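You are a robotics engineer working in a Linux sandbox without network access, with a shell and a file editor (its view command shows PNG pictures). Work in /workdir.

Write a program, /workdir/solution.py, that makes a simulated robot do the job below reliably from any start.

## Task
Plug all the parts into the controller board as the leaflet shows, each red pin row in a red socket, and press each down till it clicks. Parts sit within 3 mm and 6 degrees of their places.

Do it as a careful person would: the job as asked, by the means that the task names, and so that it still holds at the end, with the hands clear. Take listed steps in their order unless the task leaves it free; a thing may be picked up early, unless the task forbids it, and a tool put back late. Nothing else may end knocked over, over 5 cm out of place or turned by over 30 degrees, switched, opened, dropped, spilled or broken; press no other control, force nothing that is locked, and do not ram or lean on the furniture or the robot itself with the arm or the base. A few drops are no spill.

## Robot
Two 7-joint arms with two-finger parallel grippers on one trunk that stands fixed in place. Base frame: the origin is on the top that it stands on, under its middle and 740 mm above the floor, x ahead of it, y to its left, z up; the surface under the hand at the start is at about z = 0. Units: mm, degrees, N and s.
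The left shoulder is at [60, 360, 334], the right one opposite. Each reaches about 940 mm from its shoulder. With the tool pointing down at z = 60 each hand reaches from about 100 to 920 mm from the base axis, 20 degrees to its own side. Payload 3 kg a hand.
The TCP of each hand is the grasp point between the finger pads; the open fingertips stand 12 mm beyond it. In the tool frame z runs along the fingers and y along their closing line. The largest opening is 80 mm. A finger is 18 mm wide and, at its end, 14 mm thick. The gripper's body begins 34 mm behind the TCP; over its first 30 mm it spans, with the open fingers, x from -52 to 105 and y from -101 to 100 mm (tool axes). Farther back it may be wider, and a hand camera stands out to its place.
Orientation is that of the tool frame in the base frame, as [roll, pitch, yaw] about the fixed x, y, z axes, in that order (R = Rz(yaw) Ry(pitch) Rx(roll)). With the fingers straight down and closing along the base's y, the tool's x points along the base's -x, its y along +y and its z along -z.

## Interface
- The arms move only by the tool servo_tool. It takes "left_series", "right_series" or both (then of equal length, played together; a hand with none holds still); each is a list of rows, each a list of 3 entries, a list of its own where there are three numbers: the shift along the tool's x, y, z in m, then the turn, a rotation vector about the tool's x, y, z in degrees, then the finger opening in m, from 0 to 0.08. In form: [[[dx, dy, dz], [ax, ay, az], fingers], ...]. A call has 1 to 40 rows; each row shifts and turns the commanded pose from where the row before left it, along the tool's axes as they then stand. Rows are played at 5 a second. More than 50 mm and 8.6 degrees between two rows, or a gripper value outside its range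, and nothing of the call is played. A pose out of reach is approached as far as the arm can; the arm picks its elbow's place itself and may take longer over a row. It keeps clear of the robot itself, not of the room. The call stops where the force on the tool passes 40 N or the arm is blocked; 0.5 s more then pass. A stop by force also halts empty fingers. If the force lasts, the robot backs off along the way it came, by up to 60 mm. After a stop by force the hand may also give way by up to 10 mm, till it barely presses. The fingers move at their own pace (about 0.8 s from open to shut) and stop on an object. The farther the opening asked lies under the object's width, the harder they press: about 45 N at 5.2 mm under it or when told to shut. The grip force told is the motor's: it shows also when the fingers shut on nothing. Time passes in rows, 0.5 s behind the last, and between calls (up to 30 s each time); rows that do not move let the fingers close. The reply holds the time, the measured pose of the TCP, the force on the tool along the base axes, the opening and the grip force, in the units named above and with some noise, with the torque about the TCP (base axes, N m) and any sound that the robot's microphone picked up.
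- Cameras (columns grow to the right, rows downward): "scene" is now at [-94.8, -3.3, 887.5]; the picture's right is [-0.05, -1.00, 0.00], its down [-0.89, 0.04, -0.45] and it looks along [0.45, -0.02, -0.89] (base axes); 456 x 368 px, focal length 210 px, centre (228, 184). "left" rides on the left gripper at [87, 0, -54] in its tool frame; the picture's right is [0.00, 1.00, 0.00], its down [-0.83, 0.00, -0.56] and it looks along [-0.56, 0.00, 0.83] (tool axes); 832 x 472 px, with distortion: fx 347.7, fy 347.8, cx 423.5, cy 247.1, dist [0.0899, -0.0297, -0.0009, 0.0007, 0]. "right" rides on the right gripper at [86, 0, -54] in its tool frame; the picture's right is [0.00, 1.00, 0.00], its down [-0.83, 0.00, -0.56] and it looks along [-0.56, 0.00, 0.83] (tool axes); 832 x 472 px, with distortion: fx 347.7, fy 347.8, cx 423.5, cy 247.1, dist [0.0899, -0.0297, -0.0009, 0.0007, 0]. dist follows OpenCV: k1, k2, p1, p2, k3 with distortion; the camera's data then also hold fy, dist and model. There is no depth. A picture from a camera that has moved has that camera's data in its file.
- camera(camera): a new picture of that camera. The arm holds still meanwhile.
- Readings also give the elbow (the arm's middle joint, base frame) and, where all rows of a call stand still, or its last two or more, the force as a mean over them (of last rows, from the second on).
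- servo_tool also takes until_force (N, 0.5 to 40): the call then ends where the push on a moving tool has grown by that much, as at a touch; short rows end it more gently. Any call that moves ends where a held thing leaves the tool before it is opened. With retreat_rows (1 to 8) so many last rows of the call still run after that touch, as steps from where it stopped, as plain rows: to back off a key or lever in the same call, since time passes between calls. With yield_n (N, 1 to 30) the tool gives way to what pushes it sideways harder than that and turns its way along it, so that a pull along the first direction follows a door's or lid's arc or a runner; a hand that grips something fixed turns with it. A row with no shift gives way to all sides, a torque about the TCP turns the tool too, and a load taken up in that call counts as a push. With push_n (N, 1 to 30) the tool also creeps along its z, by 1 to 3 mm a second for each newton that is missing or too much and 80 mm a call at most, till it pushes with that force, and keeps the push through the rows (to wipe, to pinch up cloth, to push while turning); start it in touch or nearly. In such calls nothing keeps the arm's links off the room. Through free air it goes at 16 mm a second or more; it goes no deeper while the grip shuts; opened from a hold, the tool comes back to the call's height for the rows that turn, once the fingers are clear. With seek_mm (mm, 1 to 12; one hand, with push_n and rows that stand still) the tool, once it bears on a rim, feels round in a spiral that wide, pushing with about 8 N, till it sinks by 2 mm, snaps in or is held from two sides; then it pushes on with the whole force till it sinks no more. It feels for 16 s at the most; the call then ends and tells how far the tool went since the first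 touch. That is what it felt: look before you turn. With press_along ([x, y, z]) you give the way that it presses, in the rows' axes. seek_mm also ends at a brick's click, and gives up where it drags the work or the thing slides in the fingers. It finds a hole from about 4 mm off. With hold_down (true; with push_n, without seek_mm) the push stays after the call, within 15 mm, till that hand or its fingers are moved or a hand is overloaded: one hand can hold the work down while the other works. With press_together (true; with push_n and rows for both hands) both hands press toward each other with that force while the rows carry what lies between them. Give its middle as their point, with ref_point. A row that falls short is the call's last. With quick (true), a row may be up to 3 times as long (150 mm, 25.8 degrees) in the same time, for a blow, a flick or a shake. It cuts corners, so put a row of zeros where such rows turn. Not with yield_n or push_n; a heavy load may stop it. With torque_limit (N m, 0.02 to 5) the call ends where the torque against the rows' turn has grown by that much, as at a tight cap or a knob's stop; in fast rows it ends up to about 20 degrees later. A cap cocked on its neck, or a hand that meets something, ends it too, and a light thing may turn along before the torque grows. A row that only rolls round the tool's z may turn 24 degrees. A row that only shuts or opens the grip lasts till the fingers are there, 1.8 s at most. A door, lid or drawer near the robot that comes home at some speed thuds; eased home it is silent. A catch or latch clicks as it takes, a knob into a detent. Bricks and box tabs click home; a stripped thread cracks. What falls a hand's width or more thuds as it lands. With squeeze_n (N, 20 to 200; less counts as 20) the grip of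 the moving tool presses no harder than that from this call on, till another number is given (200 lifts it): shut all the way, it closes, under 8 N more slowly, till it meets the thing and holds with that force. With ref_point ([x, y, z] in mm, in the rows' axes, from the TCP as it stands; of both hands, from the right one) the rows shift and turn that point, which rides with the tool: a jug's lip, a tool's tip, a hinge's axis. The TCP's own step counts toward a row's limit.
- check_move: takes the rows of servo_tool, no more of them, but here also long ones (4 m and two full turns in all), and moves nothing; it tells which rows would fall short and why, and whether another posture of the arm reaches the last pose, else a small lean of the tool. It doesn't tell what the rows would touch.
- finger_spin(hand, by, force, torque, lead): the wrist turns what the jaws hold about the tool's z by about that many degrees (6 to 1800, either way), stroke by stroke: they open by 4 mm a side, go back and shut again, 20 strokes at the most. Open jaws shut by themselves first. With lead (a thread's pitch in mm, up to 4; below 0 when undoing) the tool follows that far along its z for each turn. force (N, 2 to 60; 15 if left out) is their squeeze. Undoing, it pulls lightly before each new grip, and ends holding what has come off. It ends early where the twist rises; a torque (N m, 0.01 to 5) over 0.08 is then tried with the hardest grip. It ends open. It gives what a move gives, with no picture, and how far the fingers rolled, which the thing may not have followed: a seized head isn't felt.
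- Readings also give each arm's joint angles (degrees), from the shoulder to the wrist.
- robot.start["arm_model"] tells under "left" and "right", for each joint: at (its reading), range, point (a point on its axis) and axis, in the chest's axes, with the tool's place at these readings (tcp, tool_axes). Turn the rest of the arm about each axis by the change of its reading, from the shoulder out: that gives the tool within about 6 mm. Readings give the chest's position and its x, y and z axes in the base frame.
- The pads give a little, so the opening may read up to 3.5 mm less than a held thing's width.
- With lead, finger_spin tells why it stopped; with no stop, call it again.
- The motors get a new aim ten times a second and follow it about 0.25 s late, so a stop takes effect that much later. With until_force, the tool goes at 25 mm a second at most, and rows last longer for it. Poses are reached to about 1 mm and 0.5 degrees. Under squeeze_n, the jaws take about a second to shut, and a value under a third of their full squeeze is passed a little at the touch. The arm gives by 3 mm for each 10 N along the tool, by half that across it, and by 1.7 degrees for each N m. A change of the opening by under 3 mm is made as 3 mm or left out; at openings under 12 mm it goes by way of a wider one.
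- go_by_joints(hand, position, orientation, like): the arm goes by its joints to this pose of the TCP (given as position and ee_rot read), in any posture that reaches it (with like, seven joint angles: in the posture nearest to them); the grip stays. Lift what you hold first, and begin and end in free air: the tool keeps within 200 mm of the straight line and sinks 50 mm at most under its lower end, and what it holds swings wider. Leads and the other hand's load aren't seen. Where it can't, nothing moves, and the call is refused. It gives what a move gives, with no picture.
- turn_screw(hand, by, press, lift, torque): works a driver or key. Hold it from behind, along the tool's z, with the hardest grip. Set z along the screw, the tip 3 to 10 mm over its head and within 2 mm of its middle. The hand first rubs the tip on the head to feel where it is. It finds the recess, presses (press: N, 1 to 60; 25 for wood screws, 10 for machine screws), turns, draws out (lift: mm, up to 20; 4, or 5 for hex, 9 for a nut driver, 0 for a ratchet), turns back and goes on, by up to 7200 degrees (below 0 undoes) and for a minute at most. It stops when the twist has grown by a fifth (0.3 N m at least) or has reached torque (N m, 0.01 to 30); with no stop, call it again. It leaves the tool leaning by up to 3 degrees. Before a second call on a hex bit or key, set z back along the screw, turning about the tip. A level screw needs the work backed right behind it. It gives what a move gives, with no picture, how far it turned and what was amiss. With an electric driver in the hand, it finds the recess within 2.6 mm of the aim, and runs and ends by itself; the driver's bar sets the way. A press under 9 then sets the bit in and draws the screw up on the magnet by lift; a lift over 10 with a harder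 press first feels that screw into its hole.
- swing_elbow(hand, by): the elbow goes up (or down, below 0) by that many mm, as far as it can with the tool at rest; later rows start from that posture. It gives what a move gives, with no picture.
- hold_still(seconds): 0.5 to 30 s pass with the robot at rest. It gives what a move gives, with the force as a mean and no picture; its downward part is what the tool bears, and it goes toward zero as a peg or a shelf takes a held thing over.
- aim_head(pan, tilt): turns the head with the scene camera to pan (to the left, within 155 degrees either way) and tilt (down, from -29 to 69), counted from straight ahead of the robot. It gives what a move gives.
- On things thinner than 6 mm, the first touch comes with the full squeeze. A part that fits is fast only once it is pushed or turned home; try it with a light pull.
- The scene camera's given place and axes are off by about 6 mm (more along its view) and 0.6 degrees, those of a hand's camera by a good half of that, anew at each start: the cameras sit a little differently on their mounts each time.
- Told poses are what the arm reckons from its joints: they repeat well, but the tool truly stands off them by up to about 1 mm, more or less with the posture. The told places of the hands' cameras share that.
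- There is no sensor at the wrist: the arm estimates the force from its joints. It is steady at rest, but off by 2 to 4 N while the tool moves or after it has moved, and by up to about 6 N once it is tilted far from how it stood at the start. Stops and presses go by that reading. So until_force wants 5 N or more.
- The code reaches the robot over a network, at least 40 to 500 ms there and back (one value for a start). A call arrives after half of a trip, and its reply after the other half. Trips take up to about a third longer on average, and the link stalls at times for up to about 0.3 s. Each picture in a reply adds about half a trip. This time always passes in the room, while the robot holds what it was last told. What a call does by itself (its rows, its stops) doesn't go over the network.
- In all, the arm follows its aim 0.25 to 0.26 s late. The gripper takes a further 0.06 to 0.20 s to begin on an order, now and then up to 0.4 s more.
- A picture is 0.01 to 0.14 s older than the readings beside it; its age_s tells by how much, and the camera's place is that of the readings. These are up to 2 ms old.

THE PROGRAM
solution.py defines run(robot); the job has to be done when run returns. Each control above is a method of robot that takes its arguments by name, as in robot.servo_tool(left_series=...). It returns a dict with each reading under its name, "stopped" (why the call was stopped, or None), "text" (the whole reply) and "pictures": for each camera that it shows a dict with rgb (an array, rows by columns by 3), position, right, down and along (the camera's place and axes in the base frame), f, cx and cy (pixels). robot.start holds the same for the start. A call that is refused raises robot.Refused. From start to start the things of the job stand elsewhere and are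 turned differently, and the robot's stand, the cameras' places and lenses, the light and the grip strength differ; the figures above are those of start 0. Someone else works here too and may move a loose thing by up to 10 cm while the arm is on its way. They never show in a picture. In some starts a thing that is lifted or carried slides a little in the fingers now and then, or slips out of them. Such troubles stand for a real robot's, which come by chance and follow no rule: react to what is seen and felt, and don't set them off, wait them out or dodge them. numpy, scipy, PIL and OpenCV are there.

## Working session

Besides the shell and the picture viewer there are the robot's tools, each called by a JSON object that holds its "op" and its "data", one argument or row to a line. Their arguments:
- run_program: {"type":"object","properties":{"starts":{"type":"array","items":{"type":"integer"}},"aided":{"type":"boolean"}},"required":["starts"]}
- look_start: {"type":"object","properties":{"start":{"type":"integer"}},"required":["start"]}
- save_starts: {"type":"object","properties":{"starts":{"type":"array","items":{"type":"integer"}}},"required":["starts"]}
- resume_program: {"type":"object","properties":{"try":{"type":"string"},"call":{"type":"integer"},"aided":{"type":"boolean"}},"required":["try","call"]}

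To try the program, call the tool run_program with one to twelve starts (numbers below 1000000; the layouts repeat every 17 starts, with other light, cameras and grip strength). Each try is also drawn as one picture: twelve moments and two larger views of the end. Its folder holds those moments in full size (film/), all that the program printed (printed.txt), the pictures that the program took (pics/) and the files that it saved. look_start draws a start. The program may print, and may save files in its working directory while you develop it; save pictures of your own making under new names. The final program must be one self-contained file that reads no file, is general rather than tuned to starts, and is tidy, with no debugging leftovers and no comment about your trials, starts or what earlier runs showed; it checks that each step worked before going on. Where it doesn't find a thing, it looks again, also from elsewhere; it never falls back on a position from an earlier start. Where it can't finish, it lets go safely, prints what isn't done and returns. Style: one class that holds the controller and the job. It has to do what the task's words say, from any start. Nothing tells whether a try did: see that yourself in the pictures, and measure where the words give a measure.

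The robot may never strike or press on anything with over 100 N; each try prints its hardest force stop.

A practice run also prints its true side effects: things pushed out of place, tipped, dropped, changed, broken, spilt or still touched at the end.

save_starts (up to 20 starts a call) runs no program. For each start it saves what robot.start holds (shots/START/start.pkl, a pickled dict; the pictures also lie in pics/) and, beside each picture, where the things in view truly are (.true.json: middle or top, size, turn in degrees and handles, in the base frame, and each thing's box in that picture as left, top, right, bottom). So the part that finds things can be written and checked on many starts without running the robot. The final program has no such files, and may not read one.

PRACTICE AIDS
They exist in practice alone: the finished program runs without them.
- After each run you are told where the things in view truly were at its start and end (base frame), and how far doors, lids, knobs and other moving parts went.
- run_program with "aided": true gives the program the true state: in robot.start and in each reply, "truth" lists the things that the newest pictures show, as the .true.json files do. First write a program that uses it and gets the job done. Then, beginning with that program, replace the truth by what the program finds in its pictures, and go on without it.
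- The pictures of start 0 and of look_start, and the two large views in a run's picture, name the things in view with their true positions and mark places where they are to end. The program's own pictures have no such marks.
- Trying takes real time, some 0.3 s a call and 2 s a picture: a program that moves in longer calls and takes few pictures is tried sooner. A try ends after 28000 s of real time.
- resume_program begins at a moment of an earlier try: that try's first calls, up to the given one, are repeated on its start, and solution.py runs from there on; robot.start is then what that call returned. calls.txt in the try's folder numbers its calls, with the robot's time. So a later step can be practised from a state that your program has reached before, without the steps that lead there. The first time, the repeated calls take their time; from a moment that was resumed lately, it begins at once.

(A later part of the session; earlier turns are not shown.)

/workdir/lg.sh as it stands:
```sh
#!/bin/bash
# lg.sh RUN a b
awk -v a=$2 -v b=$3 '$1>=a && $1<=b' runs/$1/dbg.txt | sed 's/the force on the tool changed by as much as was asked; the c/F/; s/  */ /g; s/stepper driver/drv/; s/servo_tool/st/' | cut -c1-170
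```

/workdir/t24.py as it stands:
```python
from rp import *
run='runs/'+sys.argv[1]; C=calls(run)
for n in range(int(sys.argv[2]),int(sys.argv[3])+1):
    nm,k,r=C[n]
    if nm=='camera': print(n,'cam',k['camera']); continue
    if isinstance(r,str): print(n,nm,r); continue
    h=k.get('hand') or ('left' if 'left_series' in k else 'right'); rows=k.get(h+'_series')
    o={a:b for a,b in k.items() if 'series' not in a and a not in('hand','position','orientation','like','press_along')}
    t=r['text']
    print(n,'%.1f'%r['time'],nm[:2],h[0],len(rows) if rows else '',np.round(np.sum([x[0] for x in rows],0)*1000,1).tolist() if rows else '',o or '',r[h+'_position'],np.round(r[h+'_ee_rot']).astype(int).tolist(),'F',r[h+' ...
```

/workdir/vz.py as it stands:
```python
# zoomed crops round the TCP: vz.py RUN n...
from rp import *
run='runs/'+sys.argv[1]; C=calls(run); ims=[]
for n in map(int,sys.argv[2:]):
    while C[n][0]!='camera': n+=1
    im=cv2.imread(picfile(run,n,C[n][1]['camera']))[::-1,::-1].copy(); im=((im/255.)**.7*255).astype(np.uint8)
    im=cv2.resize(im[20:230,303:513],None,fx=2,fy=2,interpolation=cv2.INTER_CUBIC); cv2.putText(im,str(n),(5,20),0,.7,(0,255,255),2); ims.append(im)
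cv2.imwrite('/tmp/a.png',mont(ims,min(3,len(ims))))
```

```bash
cd /workdir; ./lg.sh 017_start41 697 1020 | grep -v "board <\|empty_hands\|  *! st F" | cut -c1-130
```

```text
 697 1294.7 measure 1 d [0.2, -0.1, 0.5] 0.7 deg e38.7 sh0.63 m0.2 sp0.3 seen1.12 lead0
 697 1294.7 stands relay [view] -> 0.53 (0.6)
 697 1294.7 FIT 8 blue fuse
 705 1307.4 inspect blue fuse <[479.7, -101.9, 2.8] z[0.56, 0.82, 0.05] y-133> lead0 True (2)
 705 1307.4 choose_grip blue fuse right [z19/29 a90 tip[-2, 1, 3] sk4 c2.1] (15)
 711 1332.7 measure 1 d [0.5, 0.7, 0.1] 0.5 deg e22.7 sh0.74 m2.7 sp0.0 seen1.01 lead0
 715 1339.8 reach 0.13 dz 0.3
 716 1341.1 grasp right w 17.8 23.8 F [-0.3, 2.5, -0.4] short [-0.2, -0.2, -0.4]
 718 1344.9 fit SETBACK it has to be laid down where the fingers have more room
 724 1356.8 put_down right -> None (0.7)
 724 1356.8 FIT 8 blue fuse
 730 1364.0 inspect blue fuse <[391.0, -162.0, 21.7] z[0.7, 0.71, 0.05] y-137> lead0 True (2)
 730 1364.0 choose_grip blue fuse right [y18/29 a91 tip[-1, 0, -3] sk0 c1.9] (10)
 734 1380.9 measure 1 d [-0.0, 0.2, 0.1] 0.6 deg e32.3 sh0.76 m2.6 sp0.0 seen1.05 lead0
 738 1387.7 reach 0.23 dz 0.0
 739 1389.1 grasp right w 17.5 24.4 F [0.9, 1.9, 1.5] short [0.3, 0.6, 0.6]
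 743 1394.0 measure 1 d [0.0, -0.1, 0.3] 1.8 deg e28.8 sh0.66 m1.0 sp0.1 seen1.17 lead0
 743 1394.0 choose_meeting right [x4/15 a6 tip[0, 3, 9] sk0 c0.8] (4)
 750 1409.0 measure 2 d [0.3, 1.1, 0.3] 0.8 deg e13.4 sh0.46 m-0.5 sp0.0 seen1.03 lead0
 750 1409.0 measure 1 d [-0.4, 0.1, -0.2] 0.0 deg e9.3 sh0.42 m0.4 sp0.1 seen0.85 lead0
 753 1415.3 reach dz 0.0
 754 1416.9 grasp left w 4.5 23.8 F [-0.9, 1.6, 0.0] short [-0.1, -0.0, -0.4]
 760 1423.4 measure 2 d [-0.2, -0.9, -0.1] 4.5 deg e9.3 sh0.42 m0.1 sp0.0 seen0.82 lead0
 760 1423.4 hand_over right [blue fuse 50 5] -> left (5.3)
 764 1430.4 measure 1 d [-2.4, 0.2, 1.0] 2.1 deg e13.8 sh0.54 m-0.7 sp0.0 seen0.85 lead0
 767 1435.9 measure 1 d [-0.2, -0.0, -0.1] 0.2 deg e4.9 sh0.48 m-2.2 sp0.0 seen0.82 lead0
 774 1446.4 press 15 from [0.2, 0.3, 7.3] to [0.8, 0.4, 6.9] F [0.1, -0.7, 3.3]
 775 1463.5 seek 1.5 from [0.8, 0.4, 6.9] to [0.4, 1.0, 4.0] F [-1.4, -2.8, 6.5]
 782 1471.6 press 35 from [0.4, 1.0, 4.0] to [0.9, 0.5, 3.6] F [0.7, -2.1, 2.5]
 782 1471.6 push_in from [-0.1, 0.5, 8.5] to [0.9, 0.5, 3.6] F [0.7, -2.1, 2.5]
 784 1472.5 measure 1 d [0.4, 0.1, 0.5] 0.5 deg e2.2 sh0.29 m-2.1 sp0.0 seen1.10 lead0
 784 1472.5 examine SETBACK it cannot be made out in the fingers
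 784 1472.5 line_up SETBACK it cannot be made out in the fingers
 784 1472.5 plug_in SETBACK it cannot be made out in the fingers
 784 1472.5 fit SETBACK it cannot be made out in the fingers
 792 1489.8 put_down left -> None (0.8)
 792 1489.8 FIT 8 blue fuse
 800 1501.5 inspect blue fuse <[370.2, -151.9, 21.7] z[0.01, 1.0, 0.05] y-92> lead0 True (2)
 800 1501.5 choose_grip blue fuse right [y18/29 a90 tip[-2, 0, -4] sk0 c2.0] (11)
 804 1518.1 measure 1 d [0.6, 0.3, -0.1] 1.0 deg e59.3 sh0.76 m2.7 sp0.0 seen1.03 lead0
 808 1525.2 reach 0.12 dz 0.0
 809 1526.4 grasp right w 17.5 23.7 F [0.0, 2.3, 2.4] short [-0.2, 0.1, 0.1]
 813 1531.2 measure 1 d [-0.1, -0.2, 0.1] 3.5 deg e13.1 sh0.51 m-0.2 sp0.0 seen1.27 lead0
 813 1531.2 choose_meeting right [y18/34 a3 tip[-2, 0, 8] sk0 c1.6] (4)
 820 1545.5 measure 2 d [-0.2, 0.3, 0.4] 3.1 deg e21.4 sh0.47 m0.6 sp0.0 seen1.09 lead0
 820 1545.5 measure 1 d [-0.3, 0.1, 0.2] 0.0 deg e21.9 sh0.52 m2.0 sp0.0 seen0.98 lead0
 823 1551.8 reach dz 0.0
 824 1553.2 grasp left w 18.2 24.2 F [0.0, 0.5, 0.9] short [-0.7, 0.1, -0.5]
 830 1559.7 measure 2 d [-0.2, -0.7, 0.0] 1.8 deg e22.7 sh0.49 m0.8 sp0.0 seen1.03 lead0
 830 1559.7 hand_over right [blue fuse 50 5] -> left (5.4)
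 834 1566.1 measure 1 d [-0.2, -0.0, 0.0] 0.4 deg e13.9 sh0.49 m-0.0 sp0.0 seen1.07 lead0
 837 1570.4 measure 1 d [0.0, -0.1, -0.0] 0.2 deg e5.2 sh0.30 m-2.0 sp0.0 seen1.07 lead0
 845 1582.5 press 15 from [0.9, 0.4, 6.3] to [0.5, 0.5, 4.4] F [1.0, -2.2, 2.3]
 847 1584.9 ! st None heard: snap
 848 1585.8 press 35 click from [0.5, 0.5, 4.4] to [0.7, 0.7, 1.0] F [1.1, -0.6, 2.0]
 848 1585.8 push_in click from [1.2, 0.1, 9.0] to [0.7, 0.7, 1.0] F [1.1, -0.6, 2.0]
 852 1590.8 measure 1 d [0.5, -0.2, 0.1] 0.9 deg e25.3 sh0.67 m-0.5 sp0.0 seen0.92 lead0
 852 1590.8 stands blue fuse [view] -> 0.29 (0.3)
 852 1590.8 FIT 9 red fuse
 860 1604.6 inspect red fuse <[491.7, 71.7, 2.7] z[-0.77, -0.64, 0.05] y-143> lead0 True (2)
 860 1604.6 choose_grip red fuse left [y18/37 a63 tip[-2, 0, -5] sk5 c2.8] (21)
 867 1640.5 measure 1 d [-0.1, -0.9, 0.1] 0.1 deg e34.0 sh0.56 m2.6 sp0.0 seen1.01 lead0
 871 1647.5 reach 0.52 dz 0.4
 872 1648.8 grasp left w 17.8 24.3 F [2.9, -1.1, 1.7] short [0.6, 0.3, -0.3]
 876 1653.6 measure 1 d [0.1, 0.2, 1.0] 4.5 deg e16.4 sh0.47 m1.2 sp0.0 seen1.17 lead0
 876 1653.6 choose_meeting left [y18/27 a18 tip[3, 0, 9] sk0 c2.8] (9)
 883 1672.7 measure 2 d [0.8, -1.2, -0.1] 4.9 deg e16.2 sh0.55 m0.4 sp0.2 seen1.06 lead0
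 883 1672.7 hand_over left [red fuse 22 5] -> left (9.7)
 883 1672.7 choose_meeting SETBACK the other hand cannot take it over
 883 1672.7 hand_over SETBACK the other hand cannot take it over
 883 1672.7 fit SETBACK the other hand cannot take it over
 890 1697.1 put_down left -> None (0.7)
 890 1697.1 FIT 9 red fuse
 896 1703.3 inspect red fuse <[392.8, -164.3, 21.7] z[0.04, -1.0, 0.06] y-92> lead0 True (2)
 896 1703.3 choose_grip red fuse left [y18/29 a91 tip[1, 0, -3] sk1 c1.7] (12)
 900 1720.8 measure 1 d [0.3, -0.1, 0.1] 0.2 deg e24.0 sh0.78 m2.4 sp0.0 seen1.07 lead0
 904 1727.6 reach 0.21 dz 0.0
 905 1729.0 grasp left w 17.5 24.3 F [1.8, 0.1, 3.1] short [-0.4, -0.1, 0.2]
 909 1733.7 measure 1 d [-0.0, 0.1, 0.1] 0.5 deg e23.5 sh0.69 m1.4 sp0.0 seen1.12 lead0
 909 1733.7 choose_meeting left [x4/16 a1 tip[0, 0, 9] sk1 c0.8] (4)
 916 1747.5 measure 2 d [0.1, -0.0, 0.2] 0.1 deg e12.6 sh0.41 m-0.1 sp0.0 seen1.04 lead0
 916 1747.5 measure 1 d [0.0, -0.0, 0.1] 0.0 deg e9.7 sh0.35 m0.4 sp0.1 seen0.89 lead0
 919 1753.7 reach dz 0.0
 920 1754.9 grasp right w 4.5 24.3 F [2.4, 2.5, 2.3] short [0.5, 0.0, -0.3]
 926 1761.4 measure 2 d [-0.1, 0.4, -0.5] 0.9 deg e7.8 sh0.41 m-0.5 sp0.0 seen0.86 lead0
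 926 1761.4 hand_over left [red fuse 22 5] -> right (5.5)
 930 1769.7 measure 1 d [0.6, 0.1, 0.4] 0.8 deg e8.8 sh0.60 m-0.3 sp0.0 seen0.90 lead0
 933 1774.0 measure 1 d [5.3, 1.1, -8.9] 14.1 deg e3.6 sh0.38 m0.1 sp0.0 seen0.98 lead0
 939 1783.4 press 15 from [0.3, -0.8, -0.3] to [0.2, 0.0, -5.0] F [0.4, 2.0, -0.4]
 941 1785.5 press 35 from [0.2, 0.0, -5.0] to [-0.2, 0.4, -5.1] F [0.1, 4.1, -0.6]
 941 1785.5 push_in from [0.0, -0.6, 9.1] to [-0.2, 0.4, -5.1] F [0.1, 4.1, -0.6]
 943 1786.5 measure 1 d [1.7, -0.1, -2.8] 2.5 deg e2.4 sh0.56 m-1.3 sp0.1 seen0.51 lead0
 943 1786.5 examine SETBACK it cannot be made out in the fingers
 943 1786.5 line_up SETBACK it cannot be made out in the fingers
 943 1786.5 plug_in SETBACK it cannot be made out in the fingers
 943 1786.5 fit SETBACK it cannot be made out in the fingers
 950 1801.8 put_down right -> None (0.7)
 950 1801.8 FIT 9 red fuse
 956 1809.3 inspect red fuse <[374.0, -186.2, 21.7] z[0.0, -1.0, 0.06] y-95> lead0 True (2)
 956 1809.3 choose_grip red fuse left [y18/29 a93 tip[1, 0, -2] sk0 c1.7] (11)
 962 1832.9 measure 1 d [-0.8, -1.0, 0.2] 0.9 deg e24.8 sh0.77 m2.5 sp0.0 seen1.03 lead0
 966 1839.9 reach 0.53 dz 0.0
 967 1841.1 grasp left w 17.5 24.0 F [1.3, -0.6, 1.9] short [0.2, 0.3, 0.8]
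 971 1846.0 measure 1 d [0.0, 0.0, 0.1] 0.4 deg e27.2 sh0.73 m1.2 sp0.0 seen1.06 lead0
 971 1846.0 choose_meeting left [x4/15 a6 tip[0, 3, 10] sk0 c1.0] (4)
 978 1859.2 measure 2 d [0.5, -1.2, -0.2] 3.1 deg e14.6 sh0.50 m0.1 sp0.0 seen1.01 lead0
 978 1859.2 measure 1 d [0.3, -0.0, 0.1] 0.0 deg e12.5 sh0.53 m0.4 sp0.1 seen0.86 lead0
 981 1865.0 reach dz 0.0
 982 1866.2 grasp right w 4.5 24.7 F [2.1, 3.2, 1.1] short [0.0, -0.0, -0.2]
 988 1872.7 measure 2 d [-0.6, 0.7, -0.5] 5.8 deg e16.3 sh0.53 m0.2 sp0.0 seen0.81 lead0
 988 1872.7 hand_over left [red fuse 22 5] -> right (5.1)
 990 1876.8 REFUSED go_by_joints it found no way there; nothing moved
 996 1885.3 measure 1 d [0.2, 0.0, 0.1] 0.2 deg e15.5 sh0.61 m-0.4 sp0.0 seen0.80 lead0
 999 1890.9 measure 1 d [-0.1, -0.0, -0.1] 0.3 deg e5.8 sh0.50 m-1.5 sp0.0 seen0.81 lead0
1007 1903.4 press 15 from [-0.1, 0.1, 6.4] to [-1.4, -0.5, 5.3] F [1.1, 2.6, 1.8]
1008 1920.6 seek 1.5 from [-1.4, -0.5, 5.3] to [-1.4, -1.0, 1.5] F [-3.6, 0.4, 7.5]
1017 1931.0 press 35 from [-1.4, -1.0, 1.5] to [-2.1, -1.8, -3.2] F [-3.1, -1.0, 0.8]
1017 1931.0 push_in from [-0.1, 0.2, 8.7] to [-2.1, -1.8, -3.2] F [-3.1, -1.0, 0.8]
1019 1931.9 measure 1 d [-1.6, -0.2, -1.3] 9.9 deg e2.2 sh0.38 m-1.4 sp0.0 seen0.93 lead0
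1019 1931.9 examine SETBACK it cannot be made out in the fingers
1019 1931.9 line_up SETBACK it cannot be made out in the fingers
1019 1931.9 plug_in SETBACK it cannot be made out in the fingers
1019 1931.9 fit SETBACK it cannot be made out in the fingers
```

```bash
cd /workdir; ./lg.sh 017_start49 645 845 | grep -v "board <\|empty_hands\|  *! st F" | cut -c1-130;  ./lg.sh 017_start49 958 1020 | grep -v "board <\|empty_hands" | cut -c1-130
```

```text
 645 1278.7 measure 1 d [0.3, 0.0, -0.7] 1.0 deg e23.3 sh0.44 m0.6 sp0.0 seen1.19 lead0
 645 1278.7 stands relay [view] -> 0.33 (0.5)
 645 1278.7 FIT 8 blue fuse
 651 1287.1 inspect blue fuse <[411.2, -103.7, 12.3] z[0.87, 0.48, 0.06] y-147> lead0 True (2)
 651 1287.1 choose_grip blue fuse right [z19/37 a90 tip[-2, -2, 3] sk25 c3.5] (13)
 656 1306.9 measure 1 d [0.2, 0.1, 0.0] 0.4 deg e37.1 sh0.56 m2.5 sp0.1 seen0.87 lead0
 660 1314.4 reach 0.12 dz 0.2
 661 1315.8 grasp right w 21.6 42.1 F [1.8, -1.7, -1.0] short [0.6, 0.1, -0.1]
 663 1319.8 fit SETBACK it has to be laid down where the fingers have more room
 669 1332.5 put_down right -> None (0.7)
 669 1332.5 FIT 8 blue fuse
 675 1339.0 inspect blue fuse <[387.5, -200.3, 21.3] z[1.0, 0.0, 0.06] y-178> lead0 True (2)
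 675 1339.0 choose_grip blue fuse left [y18/31 a91 tip[-1, 0, -2] sk0 c1.5] (12)
 681 1362.6 measure 1 d [-0.4, -0.1, 0.0] 0.5 deg e29.3 sh0.77 m2.6 sp0.0 seen1.05 lead0
 685 1369.9 reach -0.13 dz 0.0
 686 1371.1 grasp left w 17.3 42.5 F [0.1, 1.3, 0.3] short [-0.1, 0.3, 0.3]
 690 1376.2 measure 1 d [-0.1, 0.0, 0.0] 1.7 deg e27.5 sh0.75 m-1.5 sp0.0 seen1.12 lead0
 690 1376.2 choose_meeting left [x4/15 a0 tip[0, -1, 10] sk0 c1.3] (4)
 698 1393.1 measure 2 d [0.1, -1.2, -0.0] 3.0 deg e14.7 sh0.46 m-1.4 sp0.0 seen1.07 lead0
 698 1393.1 measure 1 d [-0.1, 0.0, -0.1] 0.0 deg e6.9 sh0.41 m0.1 sp0.0 seen0.90 lead0
 701 1399.9 reach dz 0.0
 702 1401.2 grasp right w 4.3 41.9 F [2.7, -1.4, -1.7] short [0.2, 0.2, 0.8]
 703 1402.2 ! st the held thing left the tool; the commanded pose is now the heard: thud
 703 1402.2 hand_over SETBACK it slips out of the fingers
 703 1402.2 fit SETBACK it slips out of the fingers
 713 1418.5 take_stock [view view] -> None (3.1)
 713 1418.5 forget blue fuse [335.2, -203.0, 149.2] -> None (3.4)
 713 1418.5 FIT 8 blue fuse
 719 1430.2 inspect blue fuse <[272.2, -154.1, 21.3] z[0.81, 0.59, 0.06] y-143> lead0 True (2)
 719 1430.2 choose_grip blue fuse left [y18/33 a86 tip[-1, 0, 2] sk12 c1.5] (18)
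 725 1459.9 measure 1 d [-0.4, -0.4, 0.1] 0.4 deg e18.9 sh0.70 m2.3 sp0.0 seen0.97 lead0
 729 1467.8 reach 1.11 dz 0.2
 730 1469.4 grasp left w 17.6 41.7 F [1.2, 0.2, -0.1] short [0.3, 0.3, -0.2]
 734 1474.5 measure 1 d [0.9, 0.6, 1.3] 9.5 deg e28.5 sh0.56 m1.9 sp0.0 seen1.22 lead0
 734 1474.5 choose_meeting SETBACK the other hand cannot take it over
 734 1474.5 hand_over SETBACK the other hand cannot take it over
 734 1474.5 fit SETBACK the other hand cannot take it over
 740 1496.4 put_down left -> None (0.6)
 748 1508.4 find_kit [view view] -> True (3.2)
 758 1528.7 calibrate left -> [view view view] (4.6)
 774 1557.4 calibrate right -> [view view view] (4.8)
 780 1568.2 get_bearings -> [view view view view view view] (17.2)
 780 1568.2 take_stock [view view view view view view] -> None (23.8)
 780 1568.2 start_afresh -> None (41.0)
 780 1568.2 FIT 8 blue fuse
 787 1604.9 inspect blue fuse <[353.4, -200.7, 21.3] z[0.72, 0.69, 0.05] y-135> lead0 True (2)
 787 1604.9 choose_grip blue fuse right [y18/31 a87 tip[-2, 0, -5] sk0 c2.3] (18)
 791 1629.4 measure 1 d [0.2, 0.5, 0.1] 0.2 deg e41.4 sh0.71 m2.6 sp0.0 seen1.00 lead0
 795 1636.9 reach 0.19 dz 0.0
 796 1638.2 grasp right w 17.3 42.0 F [1.4, -1.2, 0.2] short [-0.3, -0.3, -0.0]
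 800 1643.5 measure 1 d [-0.1, -0.1, 0.2] 1.0 deg e34.5 sh0.56 m0.3 sp0.4 seen1.28 lead0
 800 1643.5 choose_meeting right [y18/31 a1 tip[-3, 0, 8] sk0 c1.5] (3)
 807 1659.4 measure 2 d [0.0, -0.3, -0.0] 0.2 deg e24.2 sh0.49 m-0.7 sp0.0 seen1.12 lead0
 807 1659.4 measure 1 d [-0.1, 0.2, -0.2] 0.0 deg e27.9 sh0.64 m-0.4 sp0.2 seen0.98 lead0
 810 1666.3 reach dz 0.0
 811 1667.5 grasp left w 18.1 41.9 F [0.5, 2.0, 0.7] short [0.0, -0.3, -0.1]
 817 1674.6 measure 2 d [0.2, 0.0, 0.2] 1.4 deg e21.2 sh0.53 m-1.5 sp0.0 seen1.05 lead0
 817 1674.6 hand_over right [blue fuse 50 5] -> left (5.2)
 820 1679.7 measure 1 d [-0.0, -0.1, -0.1] 0.8 deg e29.0 sh0.61 m1.1 sp0.0 seen1.19 lead0
 823 1684.5 measure 1 d [0.0, 0.2, 0.1] 0.9 deg e10.9 sh0.40 m0.1 sp0.0 seen1.10 lead0
 830 1696.8 press 15 from [0.1, 0.9, 5.8] to [0.4, 0.3, 4.5] F [2.1, 1.2, 4.0]
 833 1700.7 ! st None heard: snap
 834 1701.8 press 35 click from [0.4, 0.3, 4.5] to [0.6, 0.1, -0.6] F [2.5, 0.9, 5.1]
 834 1701.8 push_in click from [-0.2, 0.2, 8.5] to [0.6, 0.1, -0.6] F [2.5, 0.9, 5.1]
 838 1707.5 measure 1 d [0.5, 1.9, 0.2] 15.4 deg e17.0 sh0.48 m-0.1 sp0.0 seen0.94 lead0
 838 1707.5 stands blue fuse [view] -> inf (0.3)
 845 1719.1 measure 2 d [0.0, 0.1, 0.4] 0.4 deg e16.4 sh0.54 m0.2 sp0.0 seen0.88 lead0
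 845 1719.1 stands blue fuse [view view] -> 0.45 (0.5)
 845 1719.1 FIT 9 red fuse
 958 1914.9 measure 2 d [-0.2, -0.4, 0.9] 0.6 deg e21.7 sh0.62 m-0.2 sp0.0 seen1.04 lead0
 958 1914.9 stands short terminal plug [view view] -> 0.91 (0.5)
 958 1914.9 FIT 11 short terminal plug
 964 1923.8 inspect short terminal plug <[317.5, -351.0, 6.7] z[-0.48, 0.88, -0.0] y-152> lead0 True (2)
 964 1923.8 choose_grip short terminal plug left [x15/25 a89 tip[0, -4, -4] sk0 c0.9] (12)
 970 1950.1 measure 1 d [0.0, -0.0, 0.1] 0.2 deg e26.0 sh0.76 m2.1 sp0.0 seen1.05 lead0
 973 1956.2 reach None dz 0.0
 974 1957.5 grasp left w 14.3 42.0 F [-1.2, 0.3, 1.1] short [0.3, 0.3, 0.3]
 978 1962.5 measure 1 d [-0.2, 0.1, 0.1] 1.1 deg e21.7 sh0.63 m0.1 sp0.4 seen1.17 lead0
 978 1962.5 choose_meeting left [y13/25 a0 tip[1, 0, 9] sk0 c0.7] (4)
 985 1977.8 measure 2 d [-0.0, -0.6, 0.1] 0.5 deg e14.3 sh0.47 m-0.2 sp0.5 seen1.00 lead0
 985 1977.8 measure 1 d [-0.1, -0.2, 0.0] 0.0 deg e11.8 sh0.49 m0.3 sp0.3 seen0.85 lead0
 988 1984.8 reach dz 0.0
 989 1986.0 grasp right w 11.6 42.3 F [1.3, -1.9, -2.4] short [0.5, -0.2, 0.4]
 995 1992.9 measure 2 d [0.4, -0.1, -0.4] 2.4 deg e20.9 sh0.52 m1.0 sp0.2 seen1.01 lead0
 995 1992.9 hand_over left [short terminal plug 84 -42] -> right (5.5)
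 999 2000.7 measure 1 d [-0.0, -0.1, 0.1] 0.4 deg e8.4 sh0.40 m0.7 sp0.3 seen1.14 lead0
1000 2003.8 ! st the held thing left the tool; the commanded pose is now the 
1000 2003.8 plug_in SETBACK it slips out of the fingers
1000 2003.8 fit SETBACK it slips out of the fingers
1008 2015.2 take_stock [view view] -> None (3.3)
1008 2015.2 forget short terminal plug [292.9, -44.6, 79.9] -> None (3.5)
```

```bash
cd /workdir; export OMP_NUM_THREADS=1 OPENBLAS_NUM_THREADS=1; python3 t24.py 017_start41 1000 1030 | cut -c1-150;  python3 vz.py 017_start41 784 933 943 996 999 1019
```

```text
1000 1894.8 se r 1 [0.3, -0.1, 2.9] {'until_force': 9} [339.3, 19.0, 64.0] [-179, 10, -175] F [0.9, 2.9, -1.0] w 4.5  
1001 1896.5 se r 7 [1.6, 0.1, 9.4] {'until_force': 6} [339.2, 19.0, 61.7] [-179, 10, -175] F [0.6, 2.8, 1.5] w 4.5 stopped in row 5 (right hand): the 
1002 1897.7 se r 2 [0.5, 0.0, 2.9]  [339.2, 19.2, 61.3] [-179, 10, -175] F [-0.4, 1.5, 7.6] w 4.5  
1003 1898.9 se r 2 [0.3, 0.0, 1.8]  [339.0, 19.7, 60.9] [-179, 10, -175] F [-0.7, 1.1, 10.5] w 4.5  
1004 1900.1 se r 2 [0.2, 0.0, 1.1]  [338.9, 19.8, 60.7] [-179, 10, -175] F [-1.2, 1.9, 12.8] w 4.5  
1005 1901.2 se r 2 [0.1, 0.0, 0.5]  [338.7, 20.2, 60.5] [-179, 10, -175] F [-1.7, 1.6, 14.9] w 4.5  
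1006 1902.4 se r 2 [0.0, 0.0, 0.1]  [338.6, 20.3, 60.5] [-180, 10, -175] F [-1.5, 1.9, 14.7] w 4.5  
1007 1903.4 se r 1 [-0.4, 1.3, -5.3]  [338.6, 20.3, 60.6] [-179, 10, -175] F [1.1, 2.6, 1.8] w 4.5  
1008 1920.6 se r 8 [0, 0, 0] {'push_n': 16, 'seek_mm': 1.5} [338.0, 20.3, 56.8] [-179, 10, -176] F [-3.6, 0.4, 7.5] w 4.5  
1009 1921.8 se r 2 [0.5, 0.0, 3.0]  [338.1, 21.3, 56.7] [-179, 10, -176] F [-4.4, 0.0, 13.4] w 4.5  
1010 1922.9 se r 2 [0.5, 0.0, 3.0]  [337.8, 22.0, 56.2] [-180, 10, -176] F [-4.7, 1.3, 17.8] w 4.5  
1011 1924.1 se r 2 [0.5, 0.0, 3.0]  [337.7, 23.0, 55.3] [-180, 10, -176] F [-6.5, 1.0, 22.5] w 4.9  
1012 1925.3 se r 2 [0.5, 0.0, 2.8]  [337.2, 23.2, 53.9] [-180, 10, -176] F [-7.9, -0.4, 26.7] w 5.2  
1013 1926.5 se r 2 [0.3, 0.0, 1.8]  [337.3, 22.2, 52.8] [-180, 11, -176] F [-7.5, -3.7, 28.7] w 5.2  
1014 1927.6 se r 2 [0.2, 0.0, 1.3]  [337.3, 22.3, 52.4] [-180, 10, -176] F [-8.0, -4.4, 33.2] w 5.2  
1015 1928.8 se r 2 [0.0, 0.0, 0.1]  [337.4, 22.3, 52.3] [-180, 10, -176] F [-8.0, -4.7, 32.7] w 5.2  
1016 1930.0 se r 2 [0.0, 0.0, 0.2]  [337.4, 22.3, 52.1] [-180, 10, -177] F [-7.9, -4.6, 32.3] w 5.2  
1017 1931.0 se r 1 [-1.9, 1.9, -12.8]  [337.2, 20.9, 52.1] [-180, 10, -177] F [-3.1, -1.0, 0.8] w 4.9  
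1018 1931.9 se r 1 [0, 0, 0]  [337.2, 20.9, 52.1] [-180, 10, -177] F [-3.2, -1.4, 1.4] w 4.9  
1019 cam right
1020 1934.4 se r 4 [0, 0, 0]  [337.2, 20.9, 52.2] [-180, 10, -177] F [-3.3, -1.3, 1.2] w 4.9  
1021 1936.4 go r    [337.9, 20.5, 111.9] [-180, 10, -177] F [0.2, 2.0, -6.2] w 4.5  
1022 1938.8 go r    [372.6, -160.4, 99.0] [180, 0, 180] F [0.9, 3.5, 0.8] w 4.5  
1023 1941.3 se r 9 [0.0, -0.0, 44.0] {'until_force': 9} [372.9, -160.2, 66.9] [180, 0, 180] F [1.4, 1.6, 1.2] w 4.5 stopped in row 8 (right hand): the
1024 1942.5 se r 34 [0.1, -0.4, 66.9] {'until_force': 6} [372.9, -160.2, 66.9] [180, 0, 180] F [0.9, 0.8, 0.1] w 4.5 stopped in row 2 (right hand): th
1025 1943.7 se r 1 [0, 0, 0]  [372.9, -160.0, 66.8] [-180, 0, 180] F [0.6, 1.0, 0.0] w 14.3  
1026 1946.5 se r 9 [0.0, 0.4, -44.9] {'until_force': 15} [372.6, -160.0, 112.0] [-179, 0, 180] F [1.1, 2.1, -0.9] w 14.7  
1027 1948.0 se l 1 [-0.1, 0.3, -1.6]  [389.3, 430.1, 588.4] [173, 13, 165] F [1.5, -1.5, 1.7] w 79.4  
1028 1950.8 se r 10 [-0.5, -1.8, -238.2]  [372.3, -158.5, 349.8] [-179, 0, 180] F [0.2, 1.8, -0.8] w 80.1  
1029 1952.9 go l    [340.5, 191.6, 381.4] [180, -29, -180] F [1.0, -0.4, 2.0] w 79.4  
1030 1953.8 se l 1 [0, 0, 0]  [340.7, 192.1, 381.6] [-180, -29, -180] F [1.2, -0.3, 2.4] w 79.4  
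```

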